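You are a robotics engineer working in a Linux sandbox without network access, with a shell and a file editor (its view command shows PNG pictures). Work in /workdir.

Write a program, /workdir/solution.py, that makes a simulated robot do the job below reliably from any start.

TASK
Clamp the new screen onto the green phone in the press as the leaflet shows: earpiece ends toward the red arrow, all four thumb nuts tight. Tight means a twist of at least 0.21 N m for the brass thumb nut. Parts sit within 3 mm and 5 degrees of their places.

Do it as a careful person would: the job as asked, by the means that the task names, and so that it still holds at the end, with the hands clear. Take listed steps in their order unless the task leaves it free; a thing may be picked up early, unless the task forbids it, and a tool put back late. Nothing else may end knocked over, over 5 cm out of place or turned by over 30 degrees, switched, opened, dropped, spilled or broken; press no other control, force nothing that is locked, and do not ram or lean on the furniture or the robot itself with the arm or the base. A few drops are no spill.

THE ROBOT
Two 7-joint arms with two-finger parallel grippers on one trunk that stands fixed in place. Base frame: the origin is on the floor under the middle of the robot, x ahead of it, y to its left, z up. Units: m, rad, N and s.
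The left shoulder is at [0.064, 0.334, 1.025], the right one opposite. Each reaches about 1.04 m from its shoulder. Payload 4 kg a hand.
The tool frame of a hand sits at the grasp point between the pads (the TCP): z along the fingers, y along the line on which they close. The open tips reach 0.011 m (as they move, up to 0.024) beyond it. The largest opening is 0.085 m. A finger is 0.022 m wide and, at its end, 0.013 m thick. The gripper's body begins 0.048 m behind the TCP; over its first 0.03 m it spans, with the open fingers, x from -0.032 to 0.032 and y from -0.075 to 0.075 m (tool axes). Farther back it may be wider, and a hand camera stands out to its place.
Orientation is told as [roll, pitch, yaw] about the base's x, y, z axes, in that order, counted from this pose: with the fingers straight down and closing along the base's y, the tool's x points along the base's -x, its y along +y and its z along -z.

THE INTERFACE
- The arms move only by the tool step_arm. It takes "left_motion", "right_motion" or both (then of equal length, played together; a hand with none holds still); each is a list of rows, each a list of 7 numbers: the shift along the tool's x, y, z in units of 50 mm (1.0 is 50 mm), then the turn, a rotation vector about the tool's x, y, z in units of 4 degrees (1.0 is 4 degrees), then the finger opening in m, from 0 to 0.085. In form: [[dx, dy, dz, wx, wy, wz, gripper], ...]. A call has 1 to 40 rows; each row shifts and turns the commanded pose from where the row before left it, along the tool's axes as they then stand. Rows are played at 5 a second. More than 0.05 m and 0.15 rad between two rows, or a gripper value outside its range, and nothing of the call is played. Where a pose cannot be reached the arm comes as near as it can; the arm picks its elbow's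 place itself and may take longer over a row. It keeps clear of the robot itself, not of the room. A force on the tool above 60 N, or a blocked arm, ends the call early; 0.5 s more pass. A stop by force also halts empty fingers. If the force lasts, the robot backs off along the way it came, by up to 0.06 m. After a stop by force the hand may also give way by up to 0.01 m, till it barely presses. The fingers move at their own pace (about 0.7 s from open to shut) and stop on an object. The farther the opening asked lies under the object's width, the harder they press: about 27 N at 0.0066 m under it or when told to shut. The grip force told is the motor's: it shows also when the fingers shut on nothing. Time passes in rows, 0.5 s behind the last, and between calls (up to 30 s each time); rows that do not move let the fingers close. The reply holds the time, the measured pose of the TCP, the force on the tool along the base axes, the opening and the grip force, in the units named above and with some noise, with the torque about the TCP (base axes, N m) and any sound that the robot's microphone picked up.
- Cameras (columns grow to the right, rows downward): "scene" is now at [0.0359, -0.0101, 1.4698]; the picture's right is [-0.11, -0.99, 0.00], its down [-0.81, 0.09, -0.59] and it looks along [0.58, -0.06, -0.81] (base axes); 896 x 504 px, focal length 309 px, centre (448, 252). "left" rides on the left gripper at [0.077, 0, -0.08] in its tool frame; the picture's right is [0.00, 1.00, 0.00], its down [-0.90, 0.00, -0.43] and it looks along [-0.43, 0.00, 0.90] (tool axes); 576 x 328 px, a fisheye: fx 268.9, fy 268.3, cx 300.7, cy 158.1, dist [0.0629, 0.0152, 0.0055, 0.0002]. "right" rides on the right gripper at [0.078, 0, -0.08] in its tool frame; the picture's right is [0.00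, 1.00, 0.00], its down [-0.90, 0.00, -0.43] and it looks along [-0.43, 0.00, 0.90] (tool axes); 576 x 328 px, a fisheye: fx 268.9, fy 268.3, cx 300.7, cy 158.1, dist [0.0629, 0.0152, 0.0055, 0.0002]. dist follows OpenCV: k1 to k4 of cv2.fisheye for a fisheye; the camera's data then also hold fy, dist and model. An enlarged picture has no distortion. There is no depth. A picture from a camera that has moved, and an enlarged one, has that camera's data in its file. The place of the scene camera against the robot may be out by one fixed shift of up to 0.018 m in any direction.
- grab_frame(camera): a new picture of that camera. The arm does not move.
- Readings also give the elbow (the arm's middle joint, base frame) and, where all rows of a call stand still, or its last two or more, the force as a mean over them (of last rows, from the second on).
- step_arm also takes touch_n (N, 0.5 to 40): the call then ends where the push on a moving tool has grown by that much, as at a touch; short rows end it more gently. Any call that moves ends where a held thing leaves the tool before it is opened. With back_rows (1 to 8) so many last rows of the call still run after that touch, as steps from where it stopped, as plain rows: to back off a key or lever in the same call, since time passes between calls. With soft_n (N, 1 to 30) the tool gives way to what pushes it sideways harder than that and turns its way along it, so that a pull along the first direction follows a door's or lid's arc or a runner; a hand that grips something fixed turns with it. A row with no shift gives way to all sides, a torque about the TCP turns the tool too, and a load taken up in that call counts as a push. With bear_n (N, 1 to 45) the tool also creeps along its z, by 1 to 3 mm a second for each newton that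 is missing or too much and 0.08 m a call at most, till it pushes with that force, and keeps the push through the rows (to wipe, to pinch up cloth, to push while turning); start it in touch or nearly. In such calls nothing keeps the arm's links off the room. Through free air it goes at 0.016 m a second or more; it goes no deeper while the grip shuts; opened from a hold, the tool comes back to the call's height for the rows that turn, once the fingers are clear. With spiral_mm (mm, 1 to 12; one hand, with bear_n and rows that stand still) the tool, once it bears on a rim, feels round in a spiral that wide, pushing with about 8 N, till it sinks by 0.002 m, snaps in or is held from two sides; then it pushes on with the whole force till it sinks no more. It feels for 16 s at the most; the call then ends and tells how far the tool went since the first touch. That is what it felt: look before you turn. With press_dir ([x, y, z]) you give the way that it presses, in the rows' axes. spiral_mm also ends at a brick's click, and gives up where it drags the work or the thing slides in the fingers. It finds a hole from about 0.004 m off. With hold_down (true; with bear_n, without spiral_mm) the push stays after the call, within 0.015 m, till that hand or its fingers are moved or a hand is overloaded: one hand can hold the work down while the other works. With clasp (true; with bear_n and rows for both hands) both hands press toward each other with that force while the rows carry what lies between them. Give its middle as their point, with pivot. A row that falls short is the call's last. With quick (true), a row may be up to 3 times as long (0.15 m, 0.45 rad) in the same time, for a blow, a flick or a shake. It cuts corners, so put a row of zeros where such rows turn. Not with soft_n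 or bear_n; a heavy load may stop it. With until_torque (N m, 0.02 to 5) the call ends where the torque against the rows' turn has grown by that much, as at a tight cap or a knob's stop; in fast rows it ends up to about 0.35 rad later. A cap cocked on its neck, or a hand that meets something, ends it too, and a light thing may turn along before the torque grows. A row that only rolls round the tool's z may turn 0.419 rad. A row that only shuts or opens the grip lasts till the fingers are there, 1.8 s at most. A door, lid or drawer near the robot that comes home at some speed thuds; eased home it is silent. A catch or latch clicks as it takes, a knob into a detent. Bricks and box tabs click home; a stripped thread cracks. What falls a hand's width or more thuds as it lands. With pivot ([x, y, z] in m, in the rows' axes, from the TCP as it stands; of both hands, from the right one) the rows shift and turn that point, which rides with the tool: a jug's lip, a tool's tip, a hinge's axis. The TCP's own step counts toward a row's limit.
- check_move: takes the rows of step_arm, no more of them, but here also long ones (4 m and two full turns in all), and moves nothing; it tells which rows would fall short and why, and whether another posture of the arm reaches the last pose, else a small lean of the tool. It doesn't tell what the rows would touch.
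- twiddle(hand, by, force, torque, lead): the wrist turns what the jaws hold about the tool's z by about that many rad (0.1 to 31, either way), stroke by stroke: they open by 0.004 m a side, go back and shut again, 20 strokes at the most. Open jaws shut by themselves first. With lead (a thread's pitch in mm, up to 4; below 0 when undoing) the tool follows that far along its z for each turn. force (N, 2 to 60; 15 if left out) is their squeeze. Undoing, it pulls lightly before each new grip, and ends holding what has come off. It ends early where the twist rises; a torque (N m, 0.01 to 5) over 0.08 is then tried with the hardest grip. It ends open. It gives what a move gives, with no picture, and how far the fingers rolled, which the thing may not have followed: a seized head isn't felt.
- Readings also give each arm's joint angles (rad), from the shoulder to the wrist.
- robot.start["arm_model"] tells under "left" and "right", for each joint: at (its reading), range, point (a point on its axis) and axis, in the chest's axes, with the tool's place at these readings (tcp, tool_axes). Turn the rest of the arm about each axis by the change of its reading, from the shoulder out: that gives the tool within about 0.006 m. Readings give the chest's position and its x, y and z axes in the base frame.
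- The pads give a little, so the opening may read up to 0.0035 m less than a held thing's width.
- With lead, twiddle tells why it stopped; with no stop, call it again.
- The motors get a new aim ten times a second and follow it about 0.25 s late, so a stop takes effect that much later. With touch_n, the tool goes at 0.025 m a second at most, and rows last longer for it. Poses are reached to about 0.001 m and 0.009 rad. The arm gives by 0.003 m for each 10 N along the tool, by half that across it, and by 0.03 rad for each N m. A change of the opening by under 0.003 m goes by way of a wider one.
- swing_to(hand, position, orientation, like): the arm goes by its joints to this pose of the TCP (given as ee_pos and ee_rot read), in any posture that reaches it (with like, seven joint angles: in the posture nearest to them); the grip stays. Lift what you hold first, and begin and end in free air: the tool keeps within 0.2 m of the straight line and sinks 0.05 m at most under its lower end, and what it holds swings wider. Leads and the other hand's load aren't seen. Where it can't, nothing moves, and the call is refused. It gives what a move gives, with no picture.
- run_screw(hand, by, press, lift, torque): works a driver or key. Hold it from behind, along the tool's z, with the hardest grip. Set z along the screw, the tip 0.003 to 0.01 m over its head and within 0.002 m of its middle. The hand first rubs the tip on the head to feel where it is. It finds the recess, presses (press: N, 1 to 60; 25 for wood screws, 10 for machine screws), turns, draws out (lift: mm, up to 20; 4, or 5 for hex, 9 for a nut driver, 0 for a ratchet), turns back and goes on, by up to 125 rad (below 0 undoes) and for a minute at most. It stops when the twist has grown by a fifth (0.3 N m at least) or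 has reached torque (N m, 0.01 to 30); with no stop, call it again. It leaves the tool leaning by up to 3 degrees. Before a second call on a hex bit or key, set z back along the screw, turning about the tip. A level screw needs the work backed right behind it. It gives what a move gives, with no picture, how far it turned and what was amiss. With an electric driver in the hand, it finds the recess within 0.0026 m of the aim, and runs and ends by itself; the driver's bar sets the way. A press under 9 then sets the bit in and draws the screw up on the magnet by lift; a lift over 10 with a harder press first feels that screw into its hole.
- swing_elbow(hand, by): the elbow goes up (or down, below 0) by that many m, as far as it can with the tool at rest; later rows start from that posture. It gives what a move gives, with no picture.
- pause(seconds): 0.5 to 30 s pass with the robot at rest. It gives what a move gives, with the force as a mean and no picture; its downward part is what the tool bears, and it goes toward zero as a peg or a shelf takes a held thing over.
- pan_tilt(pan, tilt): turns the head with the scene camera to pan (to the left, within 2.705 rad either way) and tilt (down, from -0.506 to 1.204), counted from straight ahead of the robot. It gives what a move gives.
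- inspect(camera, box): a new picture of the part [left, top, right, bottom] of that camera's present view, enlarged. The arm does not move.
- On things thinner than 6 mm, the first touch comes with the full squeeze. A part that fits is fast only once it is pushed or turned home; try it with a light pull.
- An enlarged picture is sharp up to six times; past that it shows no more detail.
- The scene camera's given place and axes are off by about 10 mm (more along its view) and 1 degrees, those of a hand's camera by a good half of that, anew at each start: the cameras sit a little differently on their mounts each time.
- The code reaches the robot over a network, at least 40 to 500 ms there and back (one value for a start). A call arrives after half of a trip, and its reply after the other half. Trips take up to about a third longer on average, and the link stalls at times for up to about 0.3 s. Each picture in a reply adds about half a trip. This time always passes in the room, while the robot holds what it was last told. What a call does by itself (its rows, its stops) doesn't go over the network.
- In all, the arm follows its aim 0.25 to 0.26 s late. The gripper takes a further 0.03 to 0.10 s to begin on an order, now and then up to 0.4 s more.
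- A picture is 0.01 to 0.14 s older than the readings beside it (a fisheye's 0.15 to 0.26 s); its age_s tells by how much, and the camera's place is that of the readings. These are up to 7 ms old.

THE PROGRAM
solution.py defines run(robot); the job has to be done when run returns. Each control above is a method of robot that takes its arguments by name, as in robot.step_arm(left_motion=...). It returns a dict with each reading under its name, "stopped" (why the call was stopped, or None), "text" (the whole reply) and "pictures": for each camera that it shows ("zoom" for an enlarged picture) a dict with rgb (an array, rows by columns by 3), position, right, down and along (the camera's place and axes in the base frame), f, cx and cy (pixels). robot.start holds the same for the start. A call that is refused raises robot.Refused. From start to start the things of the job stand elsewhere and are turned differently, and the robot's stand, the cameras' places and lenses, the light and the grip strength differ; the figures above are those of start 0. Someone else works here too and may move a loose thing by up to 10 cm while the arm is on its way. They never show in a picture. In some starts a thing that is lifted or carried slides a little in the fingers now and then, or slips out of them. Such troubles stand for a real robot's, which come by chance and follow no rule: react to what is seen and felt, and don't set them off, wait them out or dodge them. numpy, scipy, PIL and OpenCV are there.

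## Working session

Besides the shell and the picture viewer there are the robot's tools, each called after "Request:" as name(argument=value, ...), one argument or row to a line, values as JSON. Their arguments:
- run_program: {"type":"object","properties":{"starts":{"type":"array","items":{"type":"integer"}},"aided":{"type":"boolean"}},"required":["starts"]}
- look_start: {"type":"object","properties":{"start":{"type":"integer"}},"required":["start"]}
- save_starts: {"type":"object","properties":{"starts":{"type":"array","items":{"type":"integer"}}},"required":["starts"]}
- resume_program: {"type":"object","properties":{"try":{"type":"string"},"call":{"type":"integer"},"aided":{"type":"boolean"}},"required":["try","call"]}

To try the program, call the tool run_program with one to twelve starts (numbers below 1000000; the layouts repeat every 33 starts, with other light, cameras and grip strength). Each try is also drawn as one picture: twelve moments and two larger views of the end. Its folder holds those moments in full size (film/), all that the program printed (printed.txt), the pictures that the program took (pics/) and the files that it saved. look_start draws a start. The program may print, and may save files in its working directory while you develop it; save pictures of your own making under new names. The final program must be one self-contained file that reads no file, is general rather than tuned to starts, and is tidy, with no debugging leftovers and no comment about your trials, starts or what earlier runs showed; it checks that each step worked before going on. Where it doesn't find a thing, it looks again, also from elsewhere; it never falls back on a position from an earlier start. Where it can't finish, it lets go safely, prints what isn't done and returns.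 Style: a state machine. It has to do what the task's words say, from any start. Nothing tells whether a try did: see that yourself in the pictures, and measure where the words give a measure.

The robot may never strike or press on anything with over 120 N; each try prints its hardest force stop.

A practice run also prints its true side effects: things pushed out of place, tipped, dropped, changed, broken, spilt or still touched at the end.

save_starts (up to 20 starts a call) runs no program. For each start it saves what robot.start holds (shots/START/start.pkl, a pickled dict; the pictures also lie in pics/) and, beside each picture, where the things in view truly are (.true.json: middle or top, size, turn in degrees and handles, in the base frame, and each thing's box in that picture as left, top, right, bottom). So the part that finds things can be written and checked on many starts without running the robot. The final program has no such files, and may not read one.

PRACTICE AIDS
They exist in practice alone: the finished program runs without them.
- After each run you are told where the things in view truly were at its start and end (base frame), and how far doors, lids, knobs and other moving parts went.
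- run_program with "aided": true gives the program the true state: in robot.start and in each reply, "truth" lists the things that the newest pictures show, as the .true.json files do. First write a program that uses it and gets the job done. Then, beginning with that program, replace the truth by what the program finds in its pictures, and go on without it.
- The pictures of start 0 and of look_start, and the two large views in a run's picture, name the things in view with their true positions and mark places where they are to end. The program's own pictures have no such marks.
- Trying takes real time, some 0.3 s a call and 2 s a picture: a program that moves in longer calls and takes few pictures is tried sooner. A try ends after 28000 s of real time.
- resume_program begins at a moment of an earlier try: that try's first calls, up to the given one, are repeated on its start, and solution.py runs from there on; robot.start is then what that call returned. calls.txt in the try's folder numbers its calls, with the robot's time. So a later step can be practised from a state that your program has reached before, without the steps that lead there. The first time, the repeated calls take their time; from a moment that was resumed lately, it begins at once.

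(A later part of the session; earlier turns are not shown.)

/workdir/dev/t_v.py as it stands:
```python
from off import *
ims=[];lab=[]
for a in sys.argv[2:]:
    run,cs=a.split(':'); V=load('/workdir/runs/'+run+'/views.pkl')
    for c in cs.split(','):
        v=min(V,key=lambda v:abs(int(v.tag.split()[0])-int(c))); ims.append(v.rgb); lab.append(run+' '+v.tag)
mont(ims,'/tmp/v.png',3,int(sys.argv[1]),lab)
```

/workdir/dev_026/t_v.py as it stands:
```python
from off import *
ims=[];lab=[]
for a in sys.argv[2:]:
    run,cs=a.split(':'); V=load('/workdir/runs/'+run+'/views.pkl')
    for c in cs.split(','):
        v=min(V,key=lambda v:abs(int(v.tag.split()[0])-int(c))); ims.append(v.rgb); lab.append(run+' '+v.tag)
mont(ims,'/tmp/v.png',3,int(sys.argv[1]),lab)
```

Request:
run_program(
  starts=[0,10,18,3,12,14,17,19],
  aided=true,
)

```text
start 0: the program ran to its end; ended at 1476 s after 360 calls; force stops 0; side effects: none; picture: runs/027_start0/film.png
truly, at the start (base frame, m): orange rubber pad middle [0.515, 0.048, 0.753], turned -89.0 degrees; screenless green phone middle [0.465, -0.073, 0.755], turned -120.0 degrees; white-edged new screen middle [0.696, -0.161, 0.748], turned -180.0 degrees; orange rubber pad middle [0.701, 0.096, 0.75], turned 95.0 degrees; clear press plate middle [0.605, -0.386, 0.757], turned -99.0 degrees; brass thumb nut middle [0.755, -0.209, 0.747], turned 131.0 degrees; brass thumb nut middle [0.469, -0.42, 0.747], turned 179.0 degrees; brass thumb nut middle [0.468, -0.203, 0.747], turned 161.0 degrees; brass thumb nut middle [0.466, -0.346, 0.747], turned 31.0 degrees; flip phone middle [0.5, 0.245, 0.748], turned -86.0 degrees; travel charger middle [0.619, 0.244, 0.748], turned -96.0 degrees
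truly, at the end (base frame, m): orange rubber pad middle [0.58, -0.165, 0.754], turned -90.0 degrees; screenless green phone middle [0.581, -0.165, 0.761], turned -90.0 degrees; white-edged new screen middle [0.581, -0.164, 0.765], turned -90.0 degrees; orange rubber pad middle [0.58, -0.165, 0.769], turned 90.0 degrees; clear press plate middle [0.581, -0.165, 0.789], turned -90.0 degrees; brass thumb nut middle [0.636, -0.117, 0.787], turned -67.0 degrees; brass thumb nut middle [0.524, -0.117, 0.787], turned 146.0 degrees; brass thumb nut middle [0.524, -0.213, 0.787], turned 149.0 degrees; brass thumb nut middle [0.636, -0.213, 0.787], turned 12.0 degrees; mailer right front ear middle [0.461, 0.43, 0.741], turned to -0.0 degrees (shut 90.0, open 0.0); flip phone middle [0.5, 0.245, 0.748], turned -86.0 degrees; mailer right inner wall middle [0.545, 0.359, 0.741], turned to 0.0 degrees (shut 90.0, open 0.0); mailer right wall top middle [0.545, 0.39, 0.741], turned to 0.0 degrees (shut 90.0, open 0.0); mailer right outer wall middle [0.545, 0.423, 0.741], turned to -0.0 degrees (shut 90.0, open 0.0); mailer front wall middle [0.46, 0.545, 0.741], turned to 0.0 degrees (shut 90.0, open 0.0); mailer middle [0.545, 0.545, 0.741], turned -90.0 degrees
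truly, parts that move: mailer right front ear turns from 90 (shut) to 0 (open) degrees: -0 at the start, -0 to -0 on the way, -0 at the end; mailer right inner wall turns from 90 (shut) to 0 (open) degrees: 0 at the start, 0 to 0 on the way, 0 at the end; mailer right wall top turns from 90 (shut) to 0 (open) degrees: 0 at the start, 0 to 0 on the way, 0 at the end; mailer right outer wall turns from 90 (shut) to 0 (open) degrees: -0 at the start, -0 to -0 on the way, -0 at the end; mailer front wall turns from 90 (shut) to 0 (open) degrees: 0 at the start, 0 to 0 on the way, 0 at the end; mailer right back ear turns from 90 (shut) to 0 (open) degrees: 0 at the start, 0 to 0 on the way, 0 at the end; mailer right lid wing turns from 90 (shut) to 0 (open) degrees: 0 at the start, 0 to 0 on the way, 0 at the end
@224 carry: stopped (right hand): the held thing left the tool; the commanded pose is now the measured one
@360 Done: the press is loaded and its four nuts are tight.

start 10: the program ran to its end; ended at 1626 s after 395 calls; force stops 0; side effects: none; picture: runs/027_start10/film.png
truly, at the start (base frame, m): orange rubber pad middle [0.465, 0.09, 0.751], turned -90.0 degrees; screenless green phone middle [0.568, -0.058, 0.756], turned 17.0 degrees; white-edged new screen middle [0.73, -0.133, 0.747], turned -132.0 degrees; orange rubber pad middle [0.777, 0.121, 0.744], turned -96.0 degrees; clear press plate middle [0.661, -0.368, 0.757], turned 88.0 degrees; brass thumb nut middle [0.537, -0.311, 0.747], turned -77.0 degrees; brass thumb nut middle [0.452, -0.129, 0.747], turned -19.0 degrees; brass thumb nut middle [0.456, -0.207, 0.747], turned -163.0 degrees; brass thumb nut middle [0.752, -0.244, 0.747], turned -122.0 degrees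; flip phone middle [0.5, 0.245, 0.748], turned -86.0 degrees; travel charger middle [0.619, 0.244, 0.748], turned -96.0 degrees; earphones middle [0.715, 0.245, 0.748], turned -87.0 degrees
truly, at the end (base frame, m): orange rubber pad middle [0.58, -0.166, 0.754], turned -90.0 degrees; screenless green phone middle [0.58, -0.165, 0.761], turned -90.0 degrees; white-edged new screen middle [0.58, -0.165, 0.765], turned -90.0 degrees; orange rubber pad middle [0.58, -0.165, 0.769], turned -90.0 degrees; clear press plate middle [0.58, -0.165, 0.789], turned 90.0 degrees; brass thumb nut middle [0.636, -0.213, 0.787], turned -95.0 degrees; brass thumb nut middle [0.524, -0.117, 0.787], turned -150.0 degrees; brass thumb nut middle [0.524, -0.213, 0.787], turned 179.0 degrees; brass thumb nut middle [0.636, -0.117, 0.787], turned -57.0 degrees; mailer right front ear middle [0.461, 0.43, 0.741], turned to -0.0 degrees (shut 90.0, open 0.0); flip phone middle [0.5, 0.245, 0.748], turned -86.0 degrees; mailer right inner wall middle [0.545, 0.358, 0.741], turned to 0.0 degrees (shut 90.0, open 0.0); mailer right wall top middle [0.545, 0.39, 0.741], turned to 0.0 degrees (shut 90.0, open 0.0); mailer right outer wall middle [0.545, 0.422, 0.741], turned to -0.0 degrees (shut 90.0, open 0.0); mailer front wall middle [0.46, 0.545, 0.741], turned to 0.0 degrees (shut 90.0, open 0.0); mailer middle [0.545, 0.545, 0.741], turned -90.0 degrees
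truly, parts that move: mailer right front ear turns from 90 (shut) to 0 (open) degrees: -0 at the start, -0 to -0 on the way, -0 at the end; mailer right inner wall turns from 90 (shut) to 0 (open) degrees: 0 at the start, 0 to 0 on the way, 0 at the end; mailer right wall top turns from 90 (shut) to 0 (open) degrees: 0 at the start, 0 to 0 on the way, 0 at the end; mailer right outer wall turns from 90 (shut) to 0 (open) degrees: -0 at the start, -0 to -0 on the way, -0 at the end; mailer front wall turns from 90 (shut) to 0 (open) degrees: 0 at the start, 0 to 0 on the way, 0 at the end; mailer right lid wing turns from 90 (shut) to 0 (open) degrees: 0 at the start, 0 to 0 on the way, 0 at the end; mailer right back ear turns from 90 (shut) to 0 (open) degrees: 0 at the start, 0 to 0 on the way, 0 at the end
@53 take: the fingers met something by the pad
@68 take: the pad did not come up
@167 take: the pad did not come up
@203 take: the plate has left the fingers
@395 Done: the press is loaded and its four nuts are tight.

start 18: the program ran to its end; ended at 1659 s after 362 calls; force stops 0; side effects: none; picture: runs/027_start18/film.png
truly, at the start (base frame, m): orange rubber pad middle [0.56, -0.107, 0.745], turned -1.0 degrees; screenless green phone middle [0.499, -0.258, 0.744], turned 3.0 degrees; white-edged new screen middle [0.748, -0.199, 0.751], turned 2.0 degrees; orange rubber pad middle [0.791, -0.034, 0.745], turned 179.0 degrees; clear press plate middle [0.747, -0.478, 0.757], turned -12.0 degrees; brass thumb nut middle [0.61, -0.382, 0.747], turned -1.0 degrees; brass thumb nut middle [0.748, -0.31, 0.747], turned -58.0 degrees; brass thumb nut middle [0.53, -0.386, 0.747], turned 75.0 degrees; brass thumb nut middle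 [0.557, -0.436, 0.747], turned 6.0 degrees; flip phone middle [0.55, 0.145, 0.748], turned -86.0 degrees; travel charger middle [0.669, 0.144, 0.748], turned -96.0 degrees; earphones middle [0.765, 0.145, 0.748], turned -87.0 degrees; mailer right inner wall middle [0.595, 0.258, 0.741], turned to 0.0 degrees (shut 90.0, open 0.0)
truly, at the end (base frame, m): orange rubber pad middle [0.63, -0.265, 0.754], turned -90.0 degrees; screenless green phone middle [0.63, -0.265, 0.761], turned -90.0 degrees; white-edged new screen middle [0.63, -0.265, 0.765], turned -90.0 degrees; orange rubber pad middle [0.63, -0.265, 0.769], turned 90.0 degrees; clear press plate middle [0.629, -0.265, 0.789], turned -90.0 degrees; brass thumb nut middle [0.574, -0.313, 0.787], turned -24.0 degrees; brass thumb nut middle [0.686, -0.217, 0.787], turned -81.0 degrees; brass thumb nut middle [0.686, -0.313, 0.787], turned 57.0 degrees; brass thumb nut middle [0.574, -0.217, 0.787], turned -10.0 degrees; mailer right front ear middle [0.511, 0.33, 0.741], turned to -0.0 degrees (shut 90.0, open 0.0); mailer front wall middle [0.51, 0.445, 0.741], turned to 0.0 degrees (shut 90.0, open 0.0); mailer right outer wall middle [0.595, 0.322, 0.741], turned to -0.0 degrees (shut 90.0, open 0.0); mailer left front ear middle [0.511, 0.56, 0.741], turned to -0.0 degrees (shut 90.0, open 0.0); mailer right wall top middle [0.595, 0.29, 0.741], turned to 0.0 degrees (shut 90.0, open 0.0); mailer middle [0.595, 0.445, 0.741], turned -90.0 degrees; mailer right inner wall middle [0.595, 0.258, 0.741], turned to 0.0 degrees (shut 90.0, open 0.0)
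truly, parts that move: mailer right inner wall turns from 90 (shut) to 0 (open) degrees: 0 at the start, 0 to 0 on the way, 0 at the end; mailer right front ear turns from 90 (shut) to 0 (open) degrees: -0 at the start, -0 to -0 on the way, -0 at the end; mailer front wall turns from 90 (shut) to 0 (open) degrees: 0 at the start, 0 to 0 on the way, 0 at the end; mailer right outer wall turns from 90 (shut) to 0 (open) degrees: -0 at the start, -0 to -0 on the way, -0 at the end; mailer left front ear turns from 90 (shut) to 0 (open) degrees: -0 at the start, -0 to -0 on the way, -0 at the end; mailer right wall top turns from 90 (shut) to 0 (open) degrees: 0 at the start, 0 to 0 on the way, 0 at the end; mailer right lid wing turns from 90 (shut) to 0 (open) degrees: 0 at the start, 0 to 0 on the way, 0 at the end; mailer right back ear turns from 90 (shut) to 0 (open) degrees: 0 at the start, 0 to 0 on the way, 0 at the end
@42 carry: stopped (right hand): the held thing left the tool; the commanded pose is now the measured one
@362 Done: the press is loaded and its four nuts are tight.

start 3: the program ran to its end; ended at 1246 s after 321 calls; force stops 0; side effects: none; picture: runs/027_start3/film.png
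truly, at the start (base frame, m): orange rubber pad middle [0.449, 0.048, 0.752], turned 44.0 degrees; screenless green phone middle [0.461, -0.081, 0.755], turned -90.0 degrees; white-edged new screen middle [0.677, -0.135, 0.748], turned -167.0 degrees; orange rubber pad middle [0.618, 0.036, 0.751], turned 39.0 degrees; clear press plate middle [0.636, -0.442, 0.757], turned -177.0 degrees; brass thumb nut middle [0.494, -0.434, 0.747], turned 119.0 degrees; brass thumb nut middle [0.384, -0.161, 0.747], turned 91.0 degrees; brass thumb nut middle [0.4, -0.243, 0.747], turned -9.0 degrees; brass thumb nut middle [0.503, -0.517, 0.747], turned -69.0 degrees; flip phone middle [0.45, 0.195, 0.748], turned -86.0 degrees
truly, at the end (base frame, m): orange rubber pad middle [0.531, -0.215, 0.769], turned 90.0 degrees; screenless green phone middle [0.531, -0.214, 0.761], turned -90.0 degrees; white-edged new screen middle [0.531, -0.215, 0.765], turned -90.0 degrees; orange rubber pad middle [0.53, -0.215, 0.754], turned 90.0 degrees; clear press plate middle [0.531, -0.215, 0.789], turned 90.0 degrees; brass thumb nut middle [0.586, -0.263, 0.787], turned 112.0 degrees; brass thumb nut middle [0.586, -0.167, 0.787], turned 82.0 degrees; brass thumb nut middle [0.474, -0.263, 0.787], turned -22.0 degrees; brass thumb nut middle [0.503, -0.517, 0.747], turned -69.0 degrees; mailer right front ear middle [0.411, 0.38, 0.741], turned to -0.0 degrees (shut 90.0, open 0.0); mailer front wall middle [0.41, 0.495, 0.741], turned to 0.0 degrees (shut 90.0, open 0.0); mailer right outer wall middle [0.495, 0.373, 0.741], turned to -0.0 degrees (shut 90.0, open 0.0); mailer right wall top middle [0.495, 0.34, 0.741], turned to 0.0 degrees (shut 90.0, open 0.0); mailer right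 inner wall middle [0.495, 0.309, 0.741], turned to 0.0 degrees (shut 90.0, open 0.0); flip phone middle [0.45, 0.195, 0.748], turned -86.0 degrees; mailer middle [0.495, 0.495, 0.741], turned -90.0 degrees
truly, parts that move: mailer right front ear turns from 90 (shut) to 0 (open) degrees: -0 at the start, -0 to -0 on the way, -0 at the end; mailer front wall turns from 90 (shut) to 0 (open) degrees: 0 at the start, 0 to 0 on the way, 0 at the end; mailer right outer wall turns from 90 (shut) to 0 (open) degrees: -0 at the start, -0 to -0 on the way, -0 at the end; mailer right wall top turns from 90 (shut) to 0 (open) degrees: 0 at the start, 0 to 0 on the way, 0 at the end; mailer right inner wall turns from 90 (shut) to 0 (open) degrees: 0 at the start, 0 to 0 on the way, 0 at the end
@127 take: the nut did not come up
@231 approach: no clear way
@240 approach: no clear way
@248 approach: no clear way
@256 approach: no clear way
@264 approach: no clear way
@272 approach: no clear way
@280 approach: no clear way
@288 approach: no clear way
@296 approach: no clear way
@304 approach: no clear way
@312 approach: no clear way
@320 approach: no clear way
@321 Not done: a nut is not in place, a nut is not tight, a nut is not tight, a nut is not tight

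start 12: the program ran to its end; ended at 1362 s after 324 calls; force stops 0; side effects: none; picture: runs/027_start12/film.png
truly, at the start (base frame, m): orange rubber pad middle [0.667, 0.153, 0.742], turned 89.0 degrees; screenless green phone middle [0.446, -0.138, 0.751], turned 16.0 degrees; white-edged new screen middle [0.595, -0.019, 0.752], turned 98.0 degrees; orange rubber pad middle [0.456, 0.012, 0.752], turned 151.0 degrees; clear press plate middle [0.688, -0.346, 0.757], turned 23.0 degrees; brass thumb nut middle [0.534, -0.306, 0.747], turned 10.0 degrees; brass thumb nut middle [0.519, -0.449, 0.747], turned 41.0 degrees; brass thumb nut middle [0.751, -0.146, 0.747], turned -159.0 degrees; brass thumb nut middle [0.483, -0.378, 0.747], turned 177.0 degrees; flip phone middle [0.5, 0.245, 0.748], turned -86.0 degrees; travel charger middle [0.619, 0.244, 0.748], turned -96.0 degrees; earphones middle [0.715, 0.245, 0.748], turned -87.0 degrees; mailer right inner wall middle [0.545, 0.358, 0.741], turned to 0.0 degrees (shut 90.0, open 0.0); mailer right wall top middle [0.545, 0.39, 0.741], turned to 0.0 degrees (shut 90.0, open 0.0)
truly, at the end (base frame, m): orange rubber pad middle [0.58, -0.165, 0.769], turned 90.0 degrees; screenless green phone middle [0.58, -0.165, 0.761], turned -90.0 degrees; white-edged new screen middle [0.579, -0.165, 0.765], turned -90.0 degrees; orange rubber pad middle [0.58, -0.165, 0.754], turned 90.0 degrees; clear press plate middle [0.58, -0.165, 0.789], turned 90.0 degrees; brass thumb nut middle [0.524, -0.213, 0.787], turned -7.0 degrees; brass thumb nut middle [0.524, -0.117, 0.787], turned -155.0 degrees; brass thumb nut middle [0.636, -0.117, 0.787], turned 86.0 degrees; brass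 thumb nut middle [0.636, -0.213, 0.787], turned 157.0 degrees; mailer right front ear middle [0.461, 0.43, 0.741], turned to -0.0 degrees (shut 90.0, open 0.0); flip phone middle [0.5, 0.245, 0.748], turned -86.0 degrees; mailer right inner wall middle [0.545, 0.358, 0.741], turned to 0.0 degrees (shut 90.0, open 0.0); mailer right wall top middle [0.545, 0.39, 0.741], turned to 0.0 degrees (shut 90.0, open 0.0); mailer right outer wall middle [0.545, 0.422, 0.741], turned to -0.0 degrees (shut 90.0, open 0.0); mailer front wall middle [0.46, 0.545, 0.741], turned to 0.0 degrees (shut 90.0, open 0.0); mailer middle [0.545, 0.545, 0.741], turned -90.0 degrees
truly, parts that move: mailer right inner wall turns from 90 (shut) to 0 (open) degrees: 0 at the start, 0 to 0 on the way, 0 at the end; mailer right wall top turns from 90 (shut) to 0 (open) degrees: 0 at the start, 0 to 0 on the way, 0 at the end; mailer right front ear turns from 90 (shut) to 0 (open) degrees: -0 at the start, -0 to -0 on the way, -0 at the end; mailer right outer wall turns from 90 (shut) to 0 (open) degrees: -0 at the start, -0 to -0 on the way, -0 at the end; mailer front wall turns from 90 (shut) to 0 (open) degrees: 0 at the start, 0 to 0 on the way, 0 at the end; mailer right back ear turns from 90 (shut) to 0 (open) degrees: 0 at the start, 0 to 0 on the way, 0 at the end; mailer right lid wing turns from 90 (shut) to 0 (open) degrees: 0 at the start, 0 to 0 on the way, 0 at the end
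@324 Done: the press is loaded and its four nuts are tight.

start 14: the program ran to its end; ended at 1780 s after 496 calls; force stops 0; side effects: none; picture: runs/027_start14/film.png
truly, at the start (base frame, m): orange rubber pad middle [0.445, 0.04, 0.753], turned -82.0 degrees; screenless green phone middle [0.361, -0.099, 0.752], turned -62.0 degrees; white-edged new screen middle [0.596, -0.051, 0.753], turned 178.0 degrees; orange rubber pad middle [0.604, 0.086, 0.753], turned 117.0 degrees; clear press plate middle [0.506, -0.336, 0.757], turned 0.0 degrees; brass thumb nut middle [0.624, -0.213, 0.747], turned 136.0 degrees; brass thumb nut middle [0.349, -0.449, 0.747], turned -141.0 degrees; brass thumb nut middle [0.65, -0.154, 0.747], turned -12.0 degrees; brass thumb nut middle [0.385, -0.362, 0.747], turned 135.0 degrees; leaflet middle [0.814, -0.256, 0.873], turned -91.0 degrees; travel charger middle [0.519, 0.244, 0.748], turned -96.0 degrees; earphones middle [0.615, 0.245, 0.748], turned -87.0 degrees
truly, at the end (base frame, m): orange rubber pad middle [0.481, -0.165, 0.754], turned -90.0 degrees; screenless green phone middle [0.48, -0.165, 0.761], turned -90.0 degrees; white-edged new screen middle [0.48, -0.165, 0.765], turned -90.0 degrees; orange rubber pad middle [0.48, -0.165, 0.769], turned 90.0 degrees; clear press plate middle [0.481, -0.165, 0.789], turned -90.0 degrees; brass thumb nut middle [0.536, -0.213, 0.787], turned 124.0 degrees; brass thumb nut middle [0.349, -0.449, 0.747], turned -141.0 degrees; brass thumb nut middle [0.536, -0.117, 0.787], turned 66.0 degrees; brass thumb nut middle [0.424, -0.213, 0.787], turned 125.0 degrees; mailer right front ear middle [0.361, 0.43, 0.741], turned to -0.0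 degrees (shut 90.0, open 0.0); mailer right inner wall middle [0.445, 0.358, 0.741], turned to 0.0 degrees (shut 90.0, open 0.0); mailer right wall top middle [0.445, 0.39, 0.741], turned to 0.0 degrees (shut 90.0, open 0.0); flip phone middle [0.4, 0.245, 0.748], turned -86.0 degrees; mailer right outer wall middle [0.445, 0.422, 0.741], turned to -0.0 degrees (shut 90.0, open 0.0); mailer front wall middle [0.36, 0.545, 0.741], turned to 0.0 degrees (shut 90.0, open 0.0); travel charger middle [0.519, 0.244, 0.748], turned -96.0 degrees
truly, parts that move: mailer right front ear turns from 90 (shut) to 0 (open) degrees: -0 at the start, -0 to -0 on the way, -0 at the end; mailer right inner wall turns from 90 (shut) to 0 (open) degrees: 0 at the start, 0 to 0 on the way, 0 at the end; mailer right wall top turns from 90 (shut) to 0 (open) degrees: 0 at the start, 0 to 0 on the way, 0 at the end; mailer right outer wall turns from 90 (shut) to 0 (open) degrees: -0 at the start, -0 to -0 on the way, -0 at the end; mailer front wall turns from 90 (shut) to 0 (open) degrees: 0 at the start, 0 to 0 on the way, 0 at the end; mailer right back ear turns from 90 (shut) to 0 (open) degrees: 0 at the start, 0 to 0 on the way, 0 at the end
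@231 approach: no clear way
@249 approach: no clear way
@267 approach: no clear way
@285 approach: no clear way
@303 approach: no clear way
@321 approach: no clear way
@339 approach: no clear way
@357 approach: no clear way
@375 approach: no clear way
@389 approach: no clear way
@407 approach: no clear way
@425 approach: no clear way
@426 Not done: a nut is not in place, a nut is not tight, a nut is not tight, a nut is not tight

start 17: the program ran to its end; ended at 1507 s after 357 calls; force stops 0; side effects: none; picture: runs/027_start17/film.png
truly, at the start (base frame, m): orange rubber pad middle [0.518, 0.078, 0.749], turned 20.0 degrees; screenless green phone middle [0.741, 0.114, 0.744], turned -81.0 degrees; white-edged new screen middle [0.762, -0.259, 0.748], turned 32.0 degrees; orange rubber pad middle [0.598, -0.066, 0.753], turned 9.0 degrees; clear press plate middle [0.725, -0.441, 0.757], turned -79.0 degrees; brass thumb nut middle [0.515, -0.449, 0.747], turned 169.0 degrees; brass thumb nut middle [0.668, -0.322, 0.747], turned 20.0 degrees; brass thumb nut middle [0.57, -0.358, 0.747], turned -71.0 degrees; brass thumb nut middle [0.472, -0.356, 0.747], turned -98.0 degrees; flip phone middle [0.55, 0.195, 0.748], turned -86.0 degrees
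truly, at the end (base frame, m): orange rubber pad middle [0.63, -0.215, 0.769], turned 90.0 degrees; screenless green phone middle [0.631, -0.215, 0.761], turned -90.0 degrees; white-edged new screen middle [0.631, -0.215, 0.765], turned -90.0 degrees; orange rubber pad middle [0.63, -0.215, 0.754], turned 90.0 degrees; clear press plate middle [0.631, -0.216, 0.789], turned -90.0 degrees; brass thumb nut middle [0.574, -0.167, 0.787], turned 152.0 degrees; brass thumb nut middle [0.686, -0.167, 0.787], turned 9.0 degrees; brass thumb nut middle [0.574, -0.263, 0.787], turned -87.0 degrees; brass thumb nut middle [0.686, -0.263, 0.787], turned -118.0 degrees; mailer right front ear middle [0.511, 0.38, 0.741], turned to -0.0 degrees (shut 90.0, open 0.0); mailer front wall middle [0.51, 0.495, 0.741], turned to 0.0 degrees (shut 90.0, open 0.0); mailer right outer wall middle [0.595, 0.372, 0.741], turned to -0.0 degrees (shut 90.0, open 0.0); mailer right wall top middle [0.595, 0.34, 0.741], turned to 0.0 degrees (shut 90.0, open 0.0); flip phone middle [0.55, 0.195, 0.748], turned -86.0 degrees; mailer right inner wall middle [0.595, 0.308, 0.741], turned to 0.0 degrees (shut 90.0, open 0.0); mailer middle [0.595, 0.495, 0.741], turned -90.0 degrees
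truly, parts that move: mailer right front ear turns from 90 (shut) to 0 (open) degrees: -0 at the start, -0 to -0 on the way, -0 at the end; mailer front wall turns from 90 (shut) to 0 (open) degrees: 0 at the start, 0 to 0 on the way, 0 at the end; mailer right outer wall turns from 90 (shut) to 0 (open) degrees: -0 at the start, -0 to -0 on the way, -0 at the end; mailer right wall top turns from 90 (shut) to 0 (open) degrees: 0 at the start, 0 to 0 on the way, 0 at the end; mailer right inner wall turns from 90 (shut) to 0 (open) degrees: 0 at the start, 0 to 0 on the way, 0 at the end; mailer right back ear turns from 90 (shut) to 0 (open) degrees: 0 at the start, 0 to 0 on the way, 0 at the end; mailer right lid wing turns from 90 (shut) to 0 (open) degrees: 0 at the start, 0 to 0 on the way, 0 at the end
@195 lower: the nut will not go in
@357 Done: the press is loaded and its four nuts are tight.

start 19: the program ran to its end; ended at 1653 s after 452 calls; force stops 0; side effects: none; picture: runs/027_start19/film.png
truly, at the start (base frame, m): orange rubber pad middle [0.502, 0.097, 0.748], turned -160.0 degrees; screenless green phone middle [0.465, -0.059, 0.755], turned -151.0 degrees; white-edged new screen middle [0.678, -0.048, 0.752], turned 65.0 degrees; orange rubber pad middle [0.695, 0.048, 0.753], turned -46.0 degrees; clear press plate middle [0.695, -0.325, 0.757], turned -174.0 degrees; brass thumb nut middle [0.714, -0.179, 0.747], turned 171.0 degrees; brass thumb nut middle [0.492, -0.419, 0.747], turned 55.0 degrees; brass thumb nut middle [0.558, -0.359, 0.747], turned -11.0 degrees; brass thumb nut middle [0.446, -0.214, 0.747], turned 102.0 degrees; flip phone middle [0.5, 0.245, 0.748], turned -86.0 degrees; travel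 charger middle [0.619, 0.244, 0.748], turned -96.0 degrees
truly, at the end (base frame, m): orange rubber pad middle [0.579, -0.165, 0.769], turned -90.0 degrees; screenless green phone middle [0.581, -0.165, 0.761], turned -90.0 degrees; white-edged new screen middle [0.581, -0.165, 0.765], turned -90.0 degrees; orange rubber pad middle [0.579, -0.165, 0.754], turned -90.0 degrees; clear press plate middle [0.58, -0.166, 0.789], turned -90.0 degrees; brass thumb nut middle [0.768, -0.134, 0.747], turned 15.0 degrees; brass thumb nut middle [0.636, -0.213, 0.787], turned -46.0 degrees; brass thumb nut middle [0.524, -0.213, 0.787], turned -22.0 degrees; brass thumb nut middle [0.636, -0.117, 0.787], turned 83.0 degrees; mailer right front ear middle [0.461, 0.43, 0.741], turned to -0.0 degrees (shut 90.0, open 0.0); flip phone middle [0.5, 0.245, 0.748], turned -86.0 degrees; mailer right inner wall middle [0.545, 0.358, 0.741], turned to 0.0 degrees (shut 90.0, open 0.0); mailer right wall top middle [0.545, 0.39, 0.741], turned to 0.0 degrees (shut 90.0, open 0.0); mailer right outer wall middle [0.545, 0.422, 0.741], turned to -0.0 degrees (shut 90.0, open 0.0); mailer front wall middle [0.46, 0.545, 0.741], turned to 0.0 degrees (shut 90.0, open 0.0); mailer middle [0.545, 0.545, 0.741], turned -90.0 degrees
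truly, parts that move: mailer right front ear turns from 90 (shut) to 0 (open) degrees: -0 at the start, -0 to -0 on the way, -0 at the end; mailer right inner wall turns from 90 (shut) to 0 (open) degrees: 0 at the start, 0 to 0 on the way, 0 at the end; mailer right wall top turns from 90 (shut) to 0 (open) degrees: 0 at the start, 0 to 0 on the way, 0 at the end; mailer right outer wall turns from 90 (shut) to 0 (open) degrees: -0 at the start, -0 to -0 on the way, -0 at the end; mailer front wall turns from 90 (shut) to 0 (open) degrees: 0 at the start, 0 to 0 on the way, 0 at the end
@127 take: the nut did not come up
@144 take: the nut is not where it should be
@262 choose: the nut is not in sight
@278 take: the nut is not where it should be
@297 take: the nut is not where it should be
@331 take: the nut is not where it should be
@350 take: the nut is not where it should be
@384 take: the nut is not where it should be
@403 take: the nut is not where it should be
@417 approach: the nut is not where it should be
@428 approach: the nut is not where it should be
@439 approach: the nut is not where it should be
@450 approach: the nut is not where it should be
@452 Not done: a nut is not in place, a nut is not tight, a nut is not tight, a nut is not tight
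```

```bash
cd /workdir/dev; ./L 027_start3 118 135 170; ./L 027_start3 220 242 170;  ./L 027_start14 215 252 170; cat t_noway.py
```

```text
[120] check off [0.8 -0.15 0.03 -0.09 -0.02 -0.15] m0.85 [530.71 -215.25 789.38] tilt 0.1 | true [531. -215. 789.] tilt 0 yaw 90.0
[120 310s] choose nut carry r c0.0 y-165 p0 r0.0 x0,0 z3.4 o40 goal [585.91 -167.12 788.75]
[123 318s] approach m0.93 [400.6 -242.65 747.83] tilt 0.7 | true [400. -243. 747.] tilt 0 yaw -9.0 carry r c0.0 y-165 p0 r0.0 x0,0 z3.4 o40 goal [585.91 -167.12 788.75]
 STOP step_arm stopped in row 15 (right hand): the held thing left the tool; the commanded pose is now the measured one
[127 329s] take width 18.3 force 0
take: the nut did not come up
[222 925s] twiddle 31.0 tq 0.10 -> 0.00 rolled 15.882 | m1.00 [586.05 -263.16 794.21] tilt 0.4 | true [586. -263. 794.] tilt 0 yaw -60.0 press m0.56
[225 999s] twiddle 25.0 tq 0.10 -> 0.00 rolled 15.708 | m0.98 [586.01 -262.91 791.02] tilt 0.2 | true [586. -263. 791.] tilt 0 yaw 113.0 press m0.54
 STOP twiddle the twist at the wrist rose to the torque asked for
[228 1036s] twiddle 8.8 tq 0.10 -> 0.10 rolled 3.368 | m1.00 [586.05 -262.84 787.8] tilt 0.3 | true [586. -263. 788.] tilt 0 yaw -57.0 press m0.57
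[230 1039s] turn_nut m0.98 [585.92 -263.15 787.55] tilt 0.4 | true [586. -263. 787.] tilt 0 yaw 112.0
[230 1039s] choose nut carry r c6.2 y-105 p-25 r-6.0 x-0,0 z6.6 o40 goal [410. -265. 740.15]
[231 1042s] approach m0.94 [503.08 -518.08 747.8] tilt 0.5 | true [503. -517. 747.] tilt 0 yaw -69.0 carry r c6.2 y-105 p-25 r-6.0 x-0,0 z6.6 o40 goal [410. -265. 740.15]
approach: no clear way
[239 1056s] survey nut
[239 1056s] choose nut carry r c7.2 y-105 p-32 r-6.0 x-0,0 z7.7 o40 goal [410. -265. 740.15]
[240 1062s] approach m0.98 [502.99 -517.18 747.83] tilt 0.6 | true [503. -517. 747.] tilt 0 yaw -69.0 carry r c7.2 y-105 p-32 r-6.0 x-0,0 z7.7 o40 goal [410. -265. 740.15
approach: no clear way
[222 996s] learn_left_eye mount [-1.38 -0.16 1.38 -0.34 -0.11 -0.62] [1. 0.62 1.]
 REFUSED swing_to it found no way there; nothing moved
 REFUSED swing_to it found no way there; nothing moved
 REFUSED swing_to it found no way there; nothing moved
 REFUSED swing_to it found no way there; nothing moved
 REFUSED swing_to it found no way there; nothing moved
 REFUSED swing_to it found no way there; nothing moved
[231 1013s] approach m0.95 [349.71 -448.57 747.06] tilt 0.7 | true [349. -449. 747.] tilt 0 yaw -141.0 carry l c6.4 y-60 p-25 r0.0 x-0,0 z8.0 o40 goal [360. -115. 739.37]
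approach: no clear way
[239 1033s] survey nut
[239 1033s] choose nut carry l c6.4 y-60 p-25 r0.0 x-0,0 z8.0 o40 goal [360. -115. 739.37]
 REFUSED swing_to it found no way there; nothing moved
 REFUSED swing_to it found no way there; nothing moved
 REFUSED swing_to it found no way there; nothing moved
 REFUSED swing_to it found no way there; nothing moved
 REFUSED swing_to it found no way there; nothing moved
 REFUSED swing_to it found no way there; nothing moved
[249 1084s] approach m0.98 [349.11 -448.86 747.12] tilt 0.9 | true [349. -449. 747.] tilt 0 yaw -141.0 carry l c6.4 y-60 p-25 r0.0 x-0,0 z8.0 o40 goal [360. -115. 739.37]
approach: no clear way
from off import *
run,call=sys.argv[1],int(sys.argv[2])
j,goal,then=noway(run,call); arm,bench=j.arm,j.bench
relief=Relief(bench)
print('aim',arm.aim.p,arm.aim.yaw,'goal',goal.p,goal.yaw,'wall',bench.wall,arm.joints)
middle = bench.press.pose.p + (-0.04, 0.28 * (arm is j.left), 0.17)
high = [pose.shifted(0.05 * UP) for pose in (arm.aim, goal)]
hubs = [Pose(middle, facing(pose.yaw + 180)) for pose in (arm.aim, goal)]
for stops in ([], high, hubs[:1], hubs[1:], hubs, [high[0], *hubs, high[1]]):
    ps=[arm.chain.posture([s],bench.wall) for s in stops]+[arm.chain.posture([goal,*then],bench.wall)]
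    print(len(stops),[p is not None for p in ps])
    if all(p is not None for p in ps):
        ps=[arm.joints,*ps]
        for a,b in zip(ps,ps[1:]):
            d=[]
            for s in np.linspace(0,1,25):
                tool,jj,_=arm.chain.forward(a+s*(b-a)); d.append((relief.depth(tool.to_outer(HAND),ROOMY),relief.depth(tool.to_outer(finger_points(arm.opening)),ROOMY),bench.wall+ELBOW_ROOM-0.03-jj[3,1]))
            print((np.array(d).T*1e3).round().astype(int))
```

```bash
cd /workdir/dev; ./L 027_start19 118 165 170; ./L 027_start19 250 300 170; ./L 027_start19 400 420 170; ./L 027_start17 165 200 130
```

```text
[120] check off [0.1 -1.02 -0.09 -0.07 0.02 -0.01] m0.87 [579.96 -165.77 789.06] tilt 0.1 | true [580. -166. 789.] tilt 0 yaw -90.0
[120 276s] choose nut carry r c0.1 y120 p0 r0.0 x0,0 z3.4 o40 goal [635.78 -116.69 788.56]
[123 284s] approach m0.98 [714.58 -179.52 747.79] tilt 1.0 | true [714. -179. 747.] tilt 0 yaw 171.0 carry r c0.1 y120 p0 r0.0 x0,0 z3.4 o40 goal [635.78 -116.69 788.56]
 STOP step_arm stopped in row 15 (right hand): the held thing left the tool; the commanded pose is now the measured one
[127 294s] take width 18.8 force 0
take: the nut did not come up
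[136 306s] survey nut nut nut nut
[136 306s] choose nut carry r c3.8 y-0 p-6 r0.0 x-0,0 z4.6 o40 goal [580. -255. 739.96]
[139 323s] approach m0.67 [761.83 -174.49 743.14] tilt 1.1 | true [763. -175. 747.] tilt 180 yaw 17.0 carry r c0.6 y-0 p-6 r0.0 x-0,0 z4.8 o40 goal [580. -255. 739.96]
[144 333s] sight_load m0.54/0.89 off [182.53 80.95 66.84 -1.4 1.05 -90.] slip [0. 0. -0. 0. 0. 0.]
[144 333s] take width 27.1 force 24
take: the nut is not where it should be
[155 363s] survey nut nut nut nut
[155 363s] choose nut push r c0.0 y0 p-1 r-0.1 x-8,-32 z-0.1 o4 goal [764.44 -159.04 740.31]
[158 382s] approach m0.68 [763.54 -174.85 742.78] tilt 1.9 | true [764. -175. 748.] tilt 180 yaw 16.0 push r c0.0 y0 p-2 r0.2 x-8,-32 z4.6 o4 goal [763.3 -159.87 735.29]
[163 395s] slide 
[251 896s] start_nut caught
[254 969s] twiddle 31.0 tq 0.10 -> 0.00 rolled 15.708 | m1.00 [636.37 -212.69 793.55] tilt 0.3 | true [636. -213. 794.] tilt 0 yaw 143.0 press m0.64
[257 1042s] twiddle 23.1 tq 0.10 -> 0.00 rolled 15.708 | m1.00 [636.42 -212.8 790.46] tilt 0.4 | true [636. -213. 791.] tilt 0 yaw -40.0 press m0.62
 STOP twiddle the twist at the wrist rose to the torque asked for
[260 1077s] twiddle 7.6 tq 0.10 -> 0.10 rolled 3.159 | m1.00 [636.2 -212.72 787.37] tilt 0.2 | true [636. -213. 788.] tilt 0 yaw 137.0 press m0.61
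[262 1079s] turn_nut m1.00 [635.73 -212.72 786.87] tilt 0.7 | true [636. -213. 787.] tilt 0 yaw -46.0
[262 1079s] choose nut carry r c0.1 y-90 p0 r0.0 x0,0 z3.4 o40 goal [635.92 -212.69 788.56]
choose: the nut is not in sight
[270 1090s] survey nut
[270 1090s] choose nut carry r c4.4 y-0 p-12 r0.0 x-0,0 z5.9 o40 goal [530. -255. 739.96]
[273 1104s] approach m0.70 [763.66 -161.12 743.43] tilt 2.1 | true [765. -161. 747.] tilt 180 yaw 15.0 carry r c0.6 y-0 p-6 r0.0 x-0,0 z4.6 o40 goal [530. -255. 739.96]
[278 1114s] sight_load m0.54/0.62 off [232.48 95.1 67.54 -1.83 1.52 -90.] slip [0. 0. -0. 0. 0. 0.]
[278 1114s] take width 26.6 force 28
take: the nut is not where it should be
[289 1145s] survey nut
[289 1145s] choose nut carry r c4.1 y-0 p-12 r0.0 x-0,0 z5.7 o40 goal [530. -255. 739.96]
[292 1159s] approach m0.70 [764.4 -162.01 743.61] tilt 2.5 | true [765. -162. 747.] tilt 180 yaw 15.0 carry r c0.6 y-0 p-6 r0.0 x-0,0 z4.6 o40 goal [530. -255. 739.96]
[297 1170s] sight_load m0.54/0.62 off [233.15 93.28 68.08 -1.91 1.57 -90.] slip [0. 0. -0. 0. 0. 0.]
[297 1170s] take width 26.9 force 28
take: the nut is not where it should be
[403 1483s] sight_load m0.51/0.62 off [233.55 121.37 69.34 -2.14 3.24 -89.93] slip [0. 0. -0. 0. 0. 0.]
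[403 1483s] take width 27.3 force 27
take: the nut is not where it should be
[414 1513s] survey nut
[414 1513s] choose nut push r c0.0 y-0 p-6 r-1.2 x-8,-32 z4.1 o4 goal [767.57 -119.31 736.06]
[417 1529s] approach m0.45 [767.5 -134.15 743.03] tilt 9.4 | true [768. -134. 747.] tilt 180 yaw 15.0 push r c0.0 y-0 p-6 r-1.2 x-8,-32 z4.1 o4 goal [767.57 -119.31 736.0
approach: the nut is not where it should be
[168 398s] sight_load m0.90/0.75 off [-115.48 -190.46 19.8 0.32 0.89 -0.01] slip [0.25 0.27 -0.31 -0.56 -0.42 -0.21]
[168 398s] take width 28.3 force 21
[172 406s] sight_load m0.98/0.70 off [-1.02 0.45 19.53 0.47 -0.39 0.] slip [0.59 0.43 -0.09 -0.98 0.06 -0.23]
[174 408s] sight_load m0.98/0.69 off [0.71 0.49 13.15 -0.21 0.29 0.02] slip [0.78 0.49 -0.8 -0.77 -0.48 -0.22]
[176 411s] sight_load m1.00/0.67 off [0.47 0.03 13.83 -0.23 -0.07 -0.01] slip [1.14 0.49 -2.31 -0.45 -0.76 -0.21]
[178 414s] sight_load m1.00/0.68 off [0.76 0.06 12.87 -0.17 0.32 -0.02] slip [1.15 0.52 -2.78 -0.55 -1.15 -0.18]
[180 416s] sight_load m0.98/0.68 off [0.39 0.58 14.17 -0.25 0.47 -0.03] slip [1.37 0.62 -4.13 -0.58 -1.74 -0.24]
[182 419s] sight_load m0.93/0.52 off [0.87 0.02 13.26 0.31 0.34 0.04] slip [1.57 0.67 -3.81 -0.42 -2.31 -0.09]
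[184 421s] sight_load m0.96/0.68 off [1.86 1.07 13.86 -0.07 -0.15 -0.01] slip [1.3 0.54 -4.14 -0.15 -2.24 -0.12]
[186 424s] sight_load m0.93/0.67 off [0.16 0.12 13.37 -0.09 0.08 0.01] slip [1.23 0.49 -4.15 -0. -2.47 -0.1]
[188 426s] sight_load m0.98/0.68 off [-1.07 0. 13.64 -0.15 0.3 -0.01] slip [1.1 0.45 -4.35 -0.06 -2.69 -0.17]
[190 429s] sight_load m0.90/0.68 off [0.57 0.32 13.38 -0.05 0.05 0.06] slip [1.02 0.42 -4.47 -0.11 -2.5 -0.2]
[192 431s] sight_load m0.98/0.69 off [-0.53 0.07 13.42 -0.13 0.3 0.03] slip [1.06 0.44 -4.37 -0. -2.8 -0.18]
[194 434s] sight_load m0.95/0.67 off [0.43 0.31 13.32 0.08 -0.28 -0.03] slip [1.09 0.47 -4.29 -0.19 -2.89 -0.07]
lower: the nut will not go in
```

```bash
cd /workdir/dev; ./L 027_start17 120 167 170 | grep -v sight_load;  ./L 027_start17 196 240 170 | grep -v sight_load; python3 t_v.py 576 027_start17:172,176,194 027_start19:139,144,273
```

```text
[121 298s] take width 18.0 force 23
[132] check off [0.74 -0.3 -0.01 -0.01 0.03 -0.12] m0.92 [630.51 -215.07 789.27] tilt 0.0 | true [631. -215. 789.] tilt 0 yaw -90.0
[132 314s] choose nut carry r c0.0 y-165 p0 r0.0 x0,0 z3.4 o40 goal [685.75 -166.75 788.69]
[135 322s] approach m0.93 [667.82 -321.37 747.74] tilt 0.5 | true [668. -322. 747.] tilt 0 yaw 20.0 carry r c0.0 y-165 p0 r0.0 x0,0 z3.4 o40 goal [685.75 -166.75 788.69]
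[140 333s] take width 27.8 force 21
 STOP step_arm stopped in row 4 (right hand): the held thing left the tool; the commanded pose is now the measured one
[151 358s] start_nut NOT CAUGHT
[160 376s] survey nut nut nut LOST nut
[160 376s] choose nut carry r c0.0 y-165 p0 r0.0 x0,0 z3.4 o40 goal [685.75 -166.75 788.69]
[163 387s] approach m0.98 [570.42 -357.42 747.75] tilt 0.6 | true [570. -358. 747.] tilt 0 yaw -71.0 carry r c0.0 y-165 p0 r0.0 x0,0 z3.4 o40 goal [685.75 -166.75 788.69]
[209 467s] survey nut nut nut nut
[209 467s] choose nut carry r c0.0 y-165 p0 r0.0 x0,0 z3.4 o40 goal [685.75 -166.75 788.69]
[214 540s] twiddle 31.0 tq 0.10 -> 0.00 rolled 15.359 | m1.00 [686.02 -166.87 794.4] tilt 0.3 | true [686. -167. 794.] tilt 0 yaw -151.0 press m0.79
[217 615s] twiddle 23.1 tq 0.10 -> 0.00 rolled 15.708 | m0.98 [686.26 -166.52 790.58] tilt 0.4 | true [686. -167. 791.] tilt 0 yaw 51.0 press m0.80
 STOP twiddle the twist at the wrist rose to the torque asked for
[220 651s] twiddle 6.6 tq 0.10 -> 0.10 rolled 3.368 | m0.98 [686.23 -166.5 787.3] tilt 0.6 | true [686. -167. 788.] tilt 0 yaw -129.0 press m0.79
[222 654s] turn_nut m0.97 [685.43 -166.73 786.86] tilt 0.4 | true [686. -167. 787.] tilt 0 yaw 23.0
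[222 654s] choose nut carry r c0.0 y180 p0 r0.0 x0,0 z3.4 o40 goal [573.78 -262.78 788.69]
[227 664s] approach m0.93 [567.75 -357.77 748.03] tilt 1.9 | true [567. -358. 747.] tilt 0 yaw -65.0 carry r c0.0 y180 p0 r0.0 x0,0 z3.4 o40 goal [573.78 -262.78 788.69]
[232 674s] take width 27.3 force 20
```

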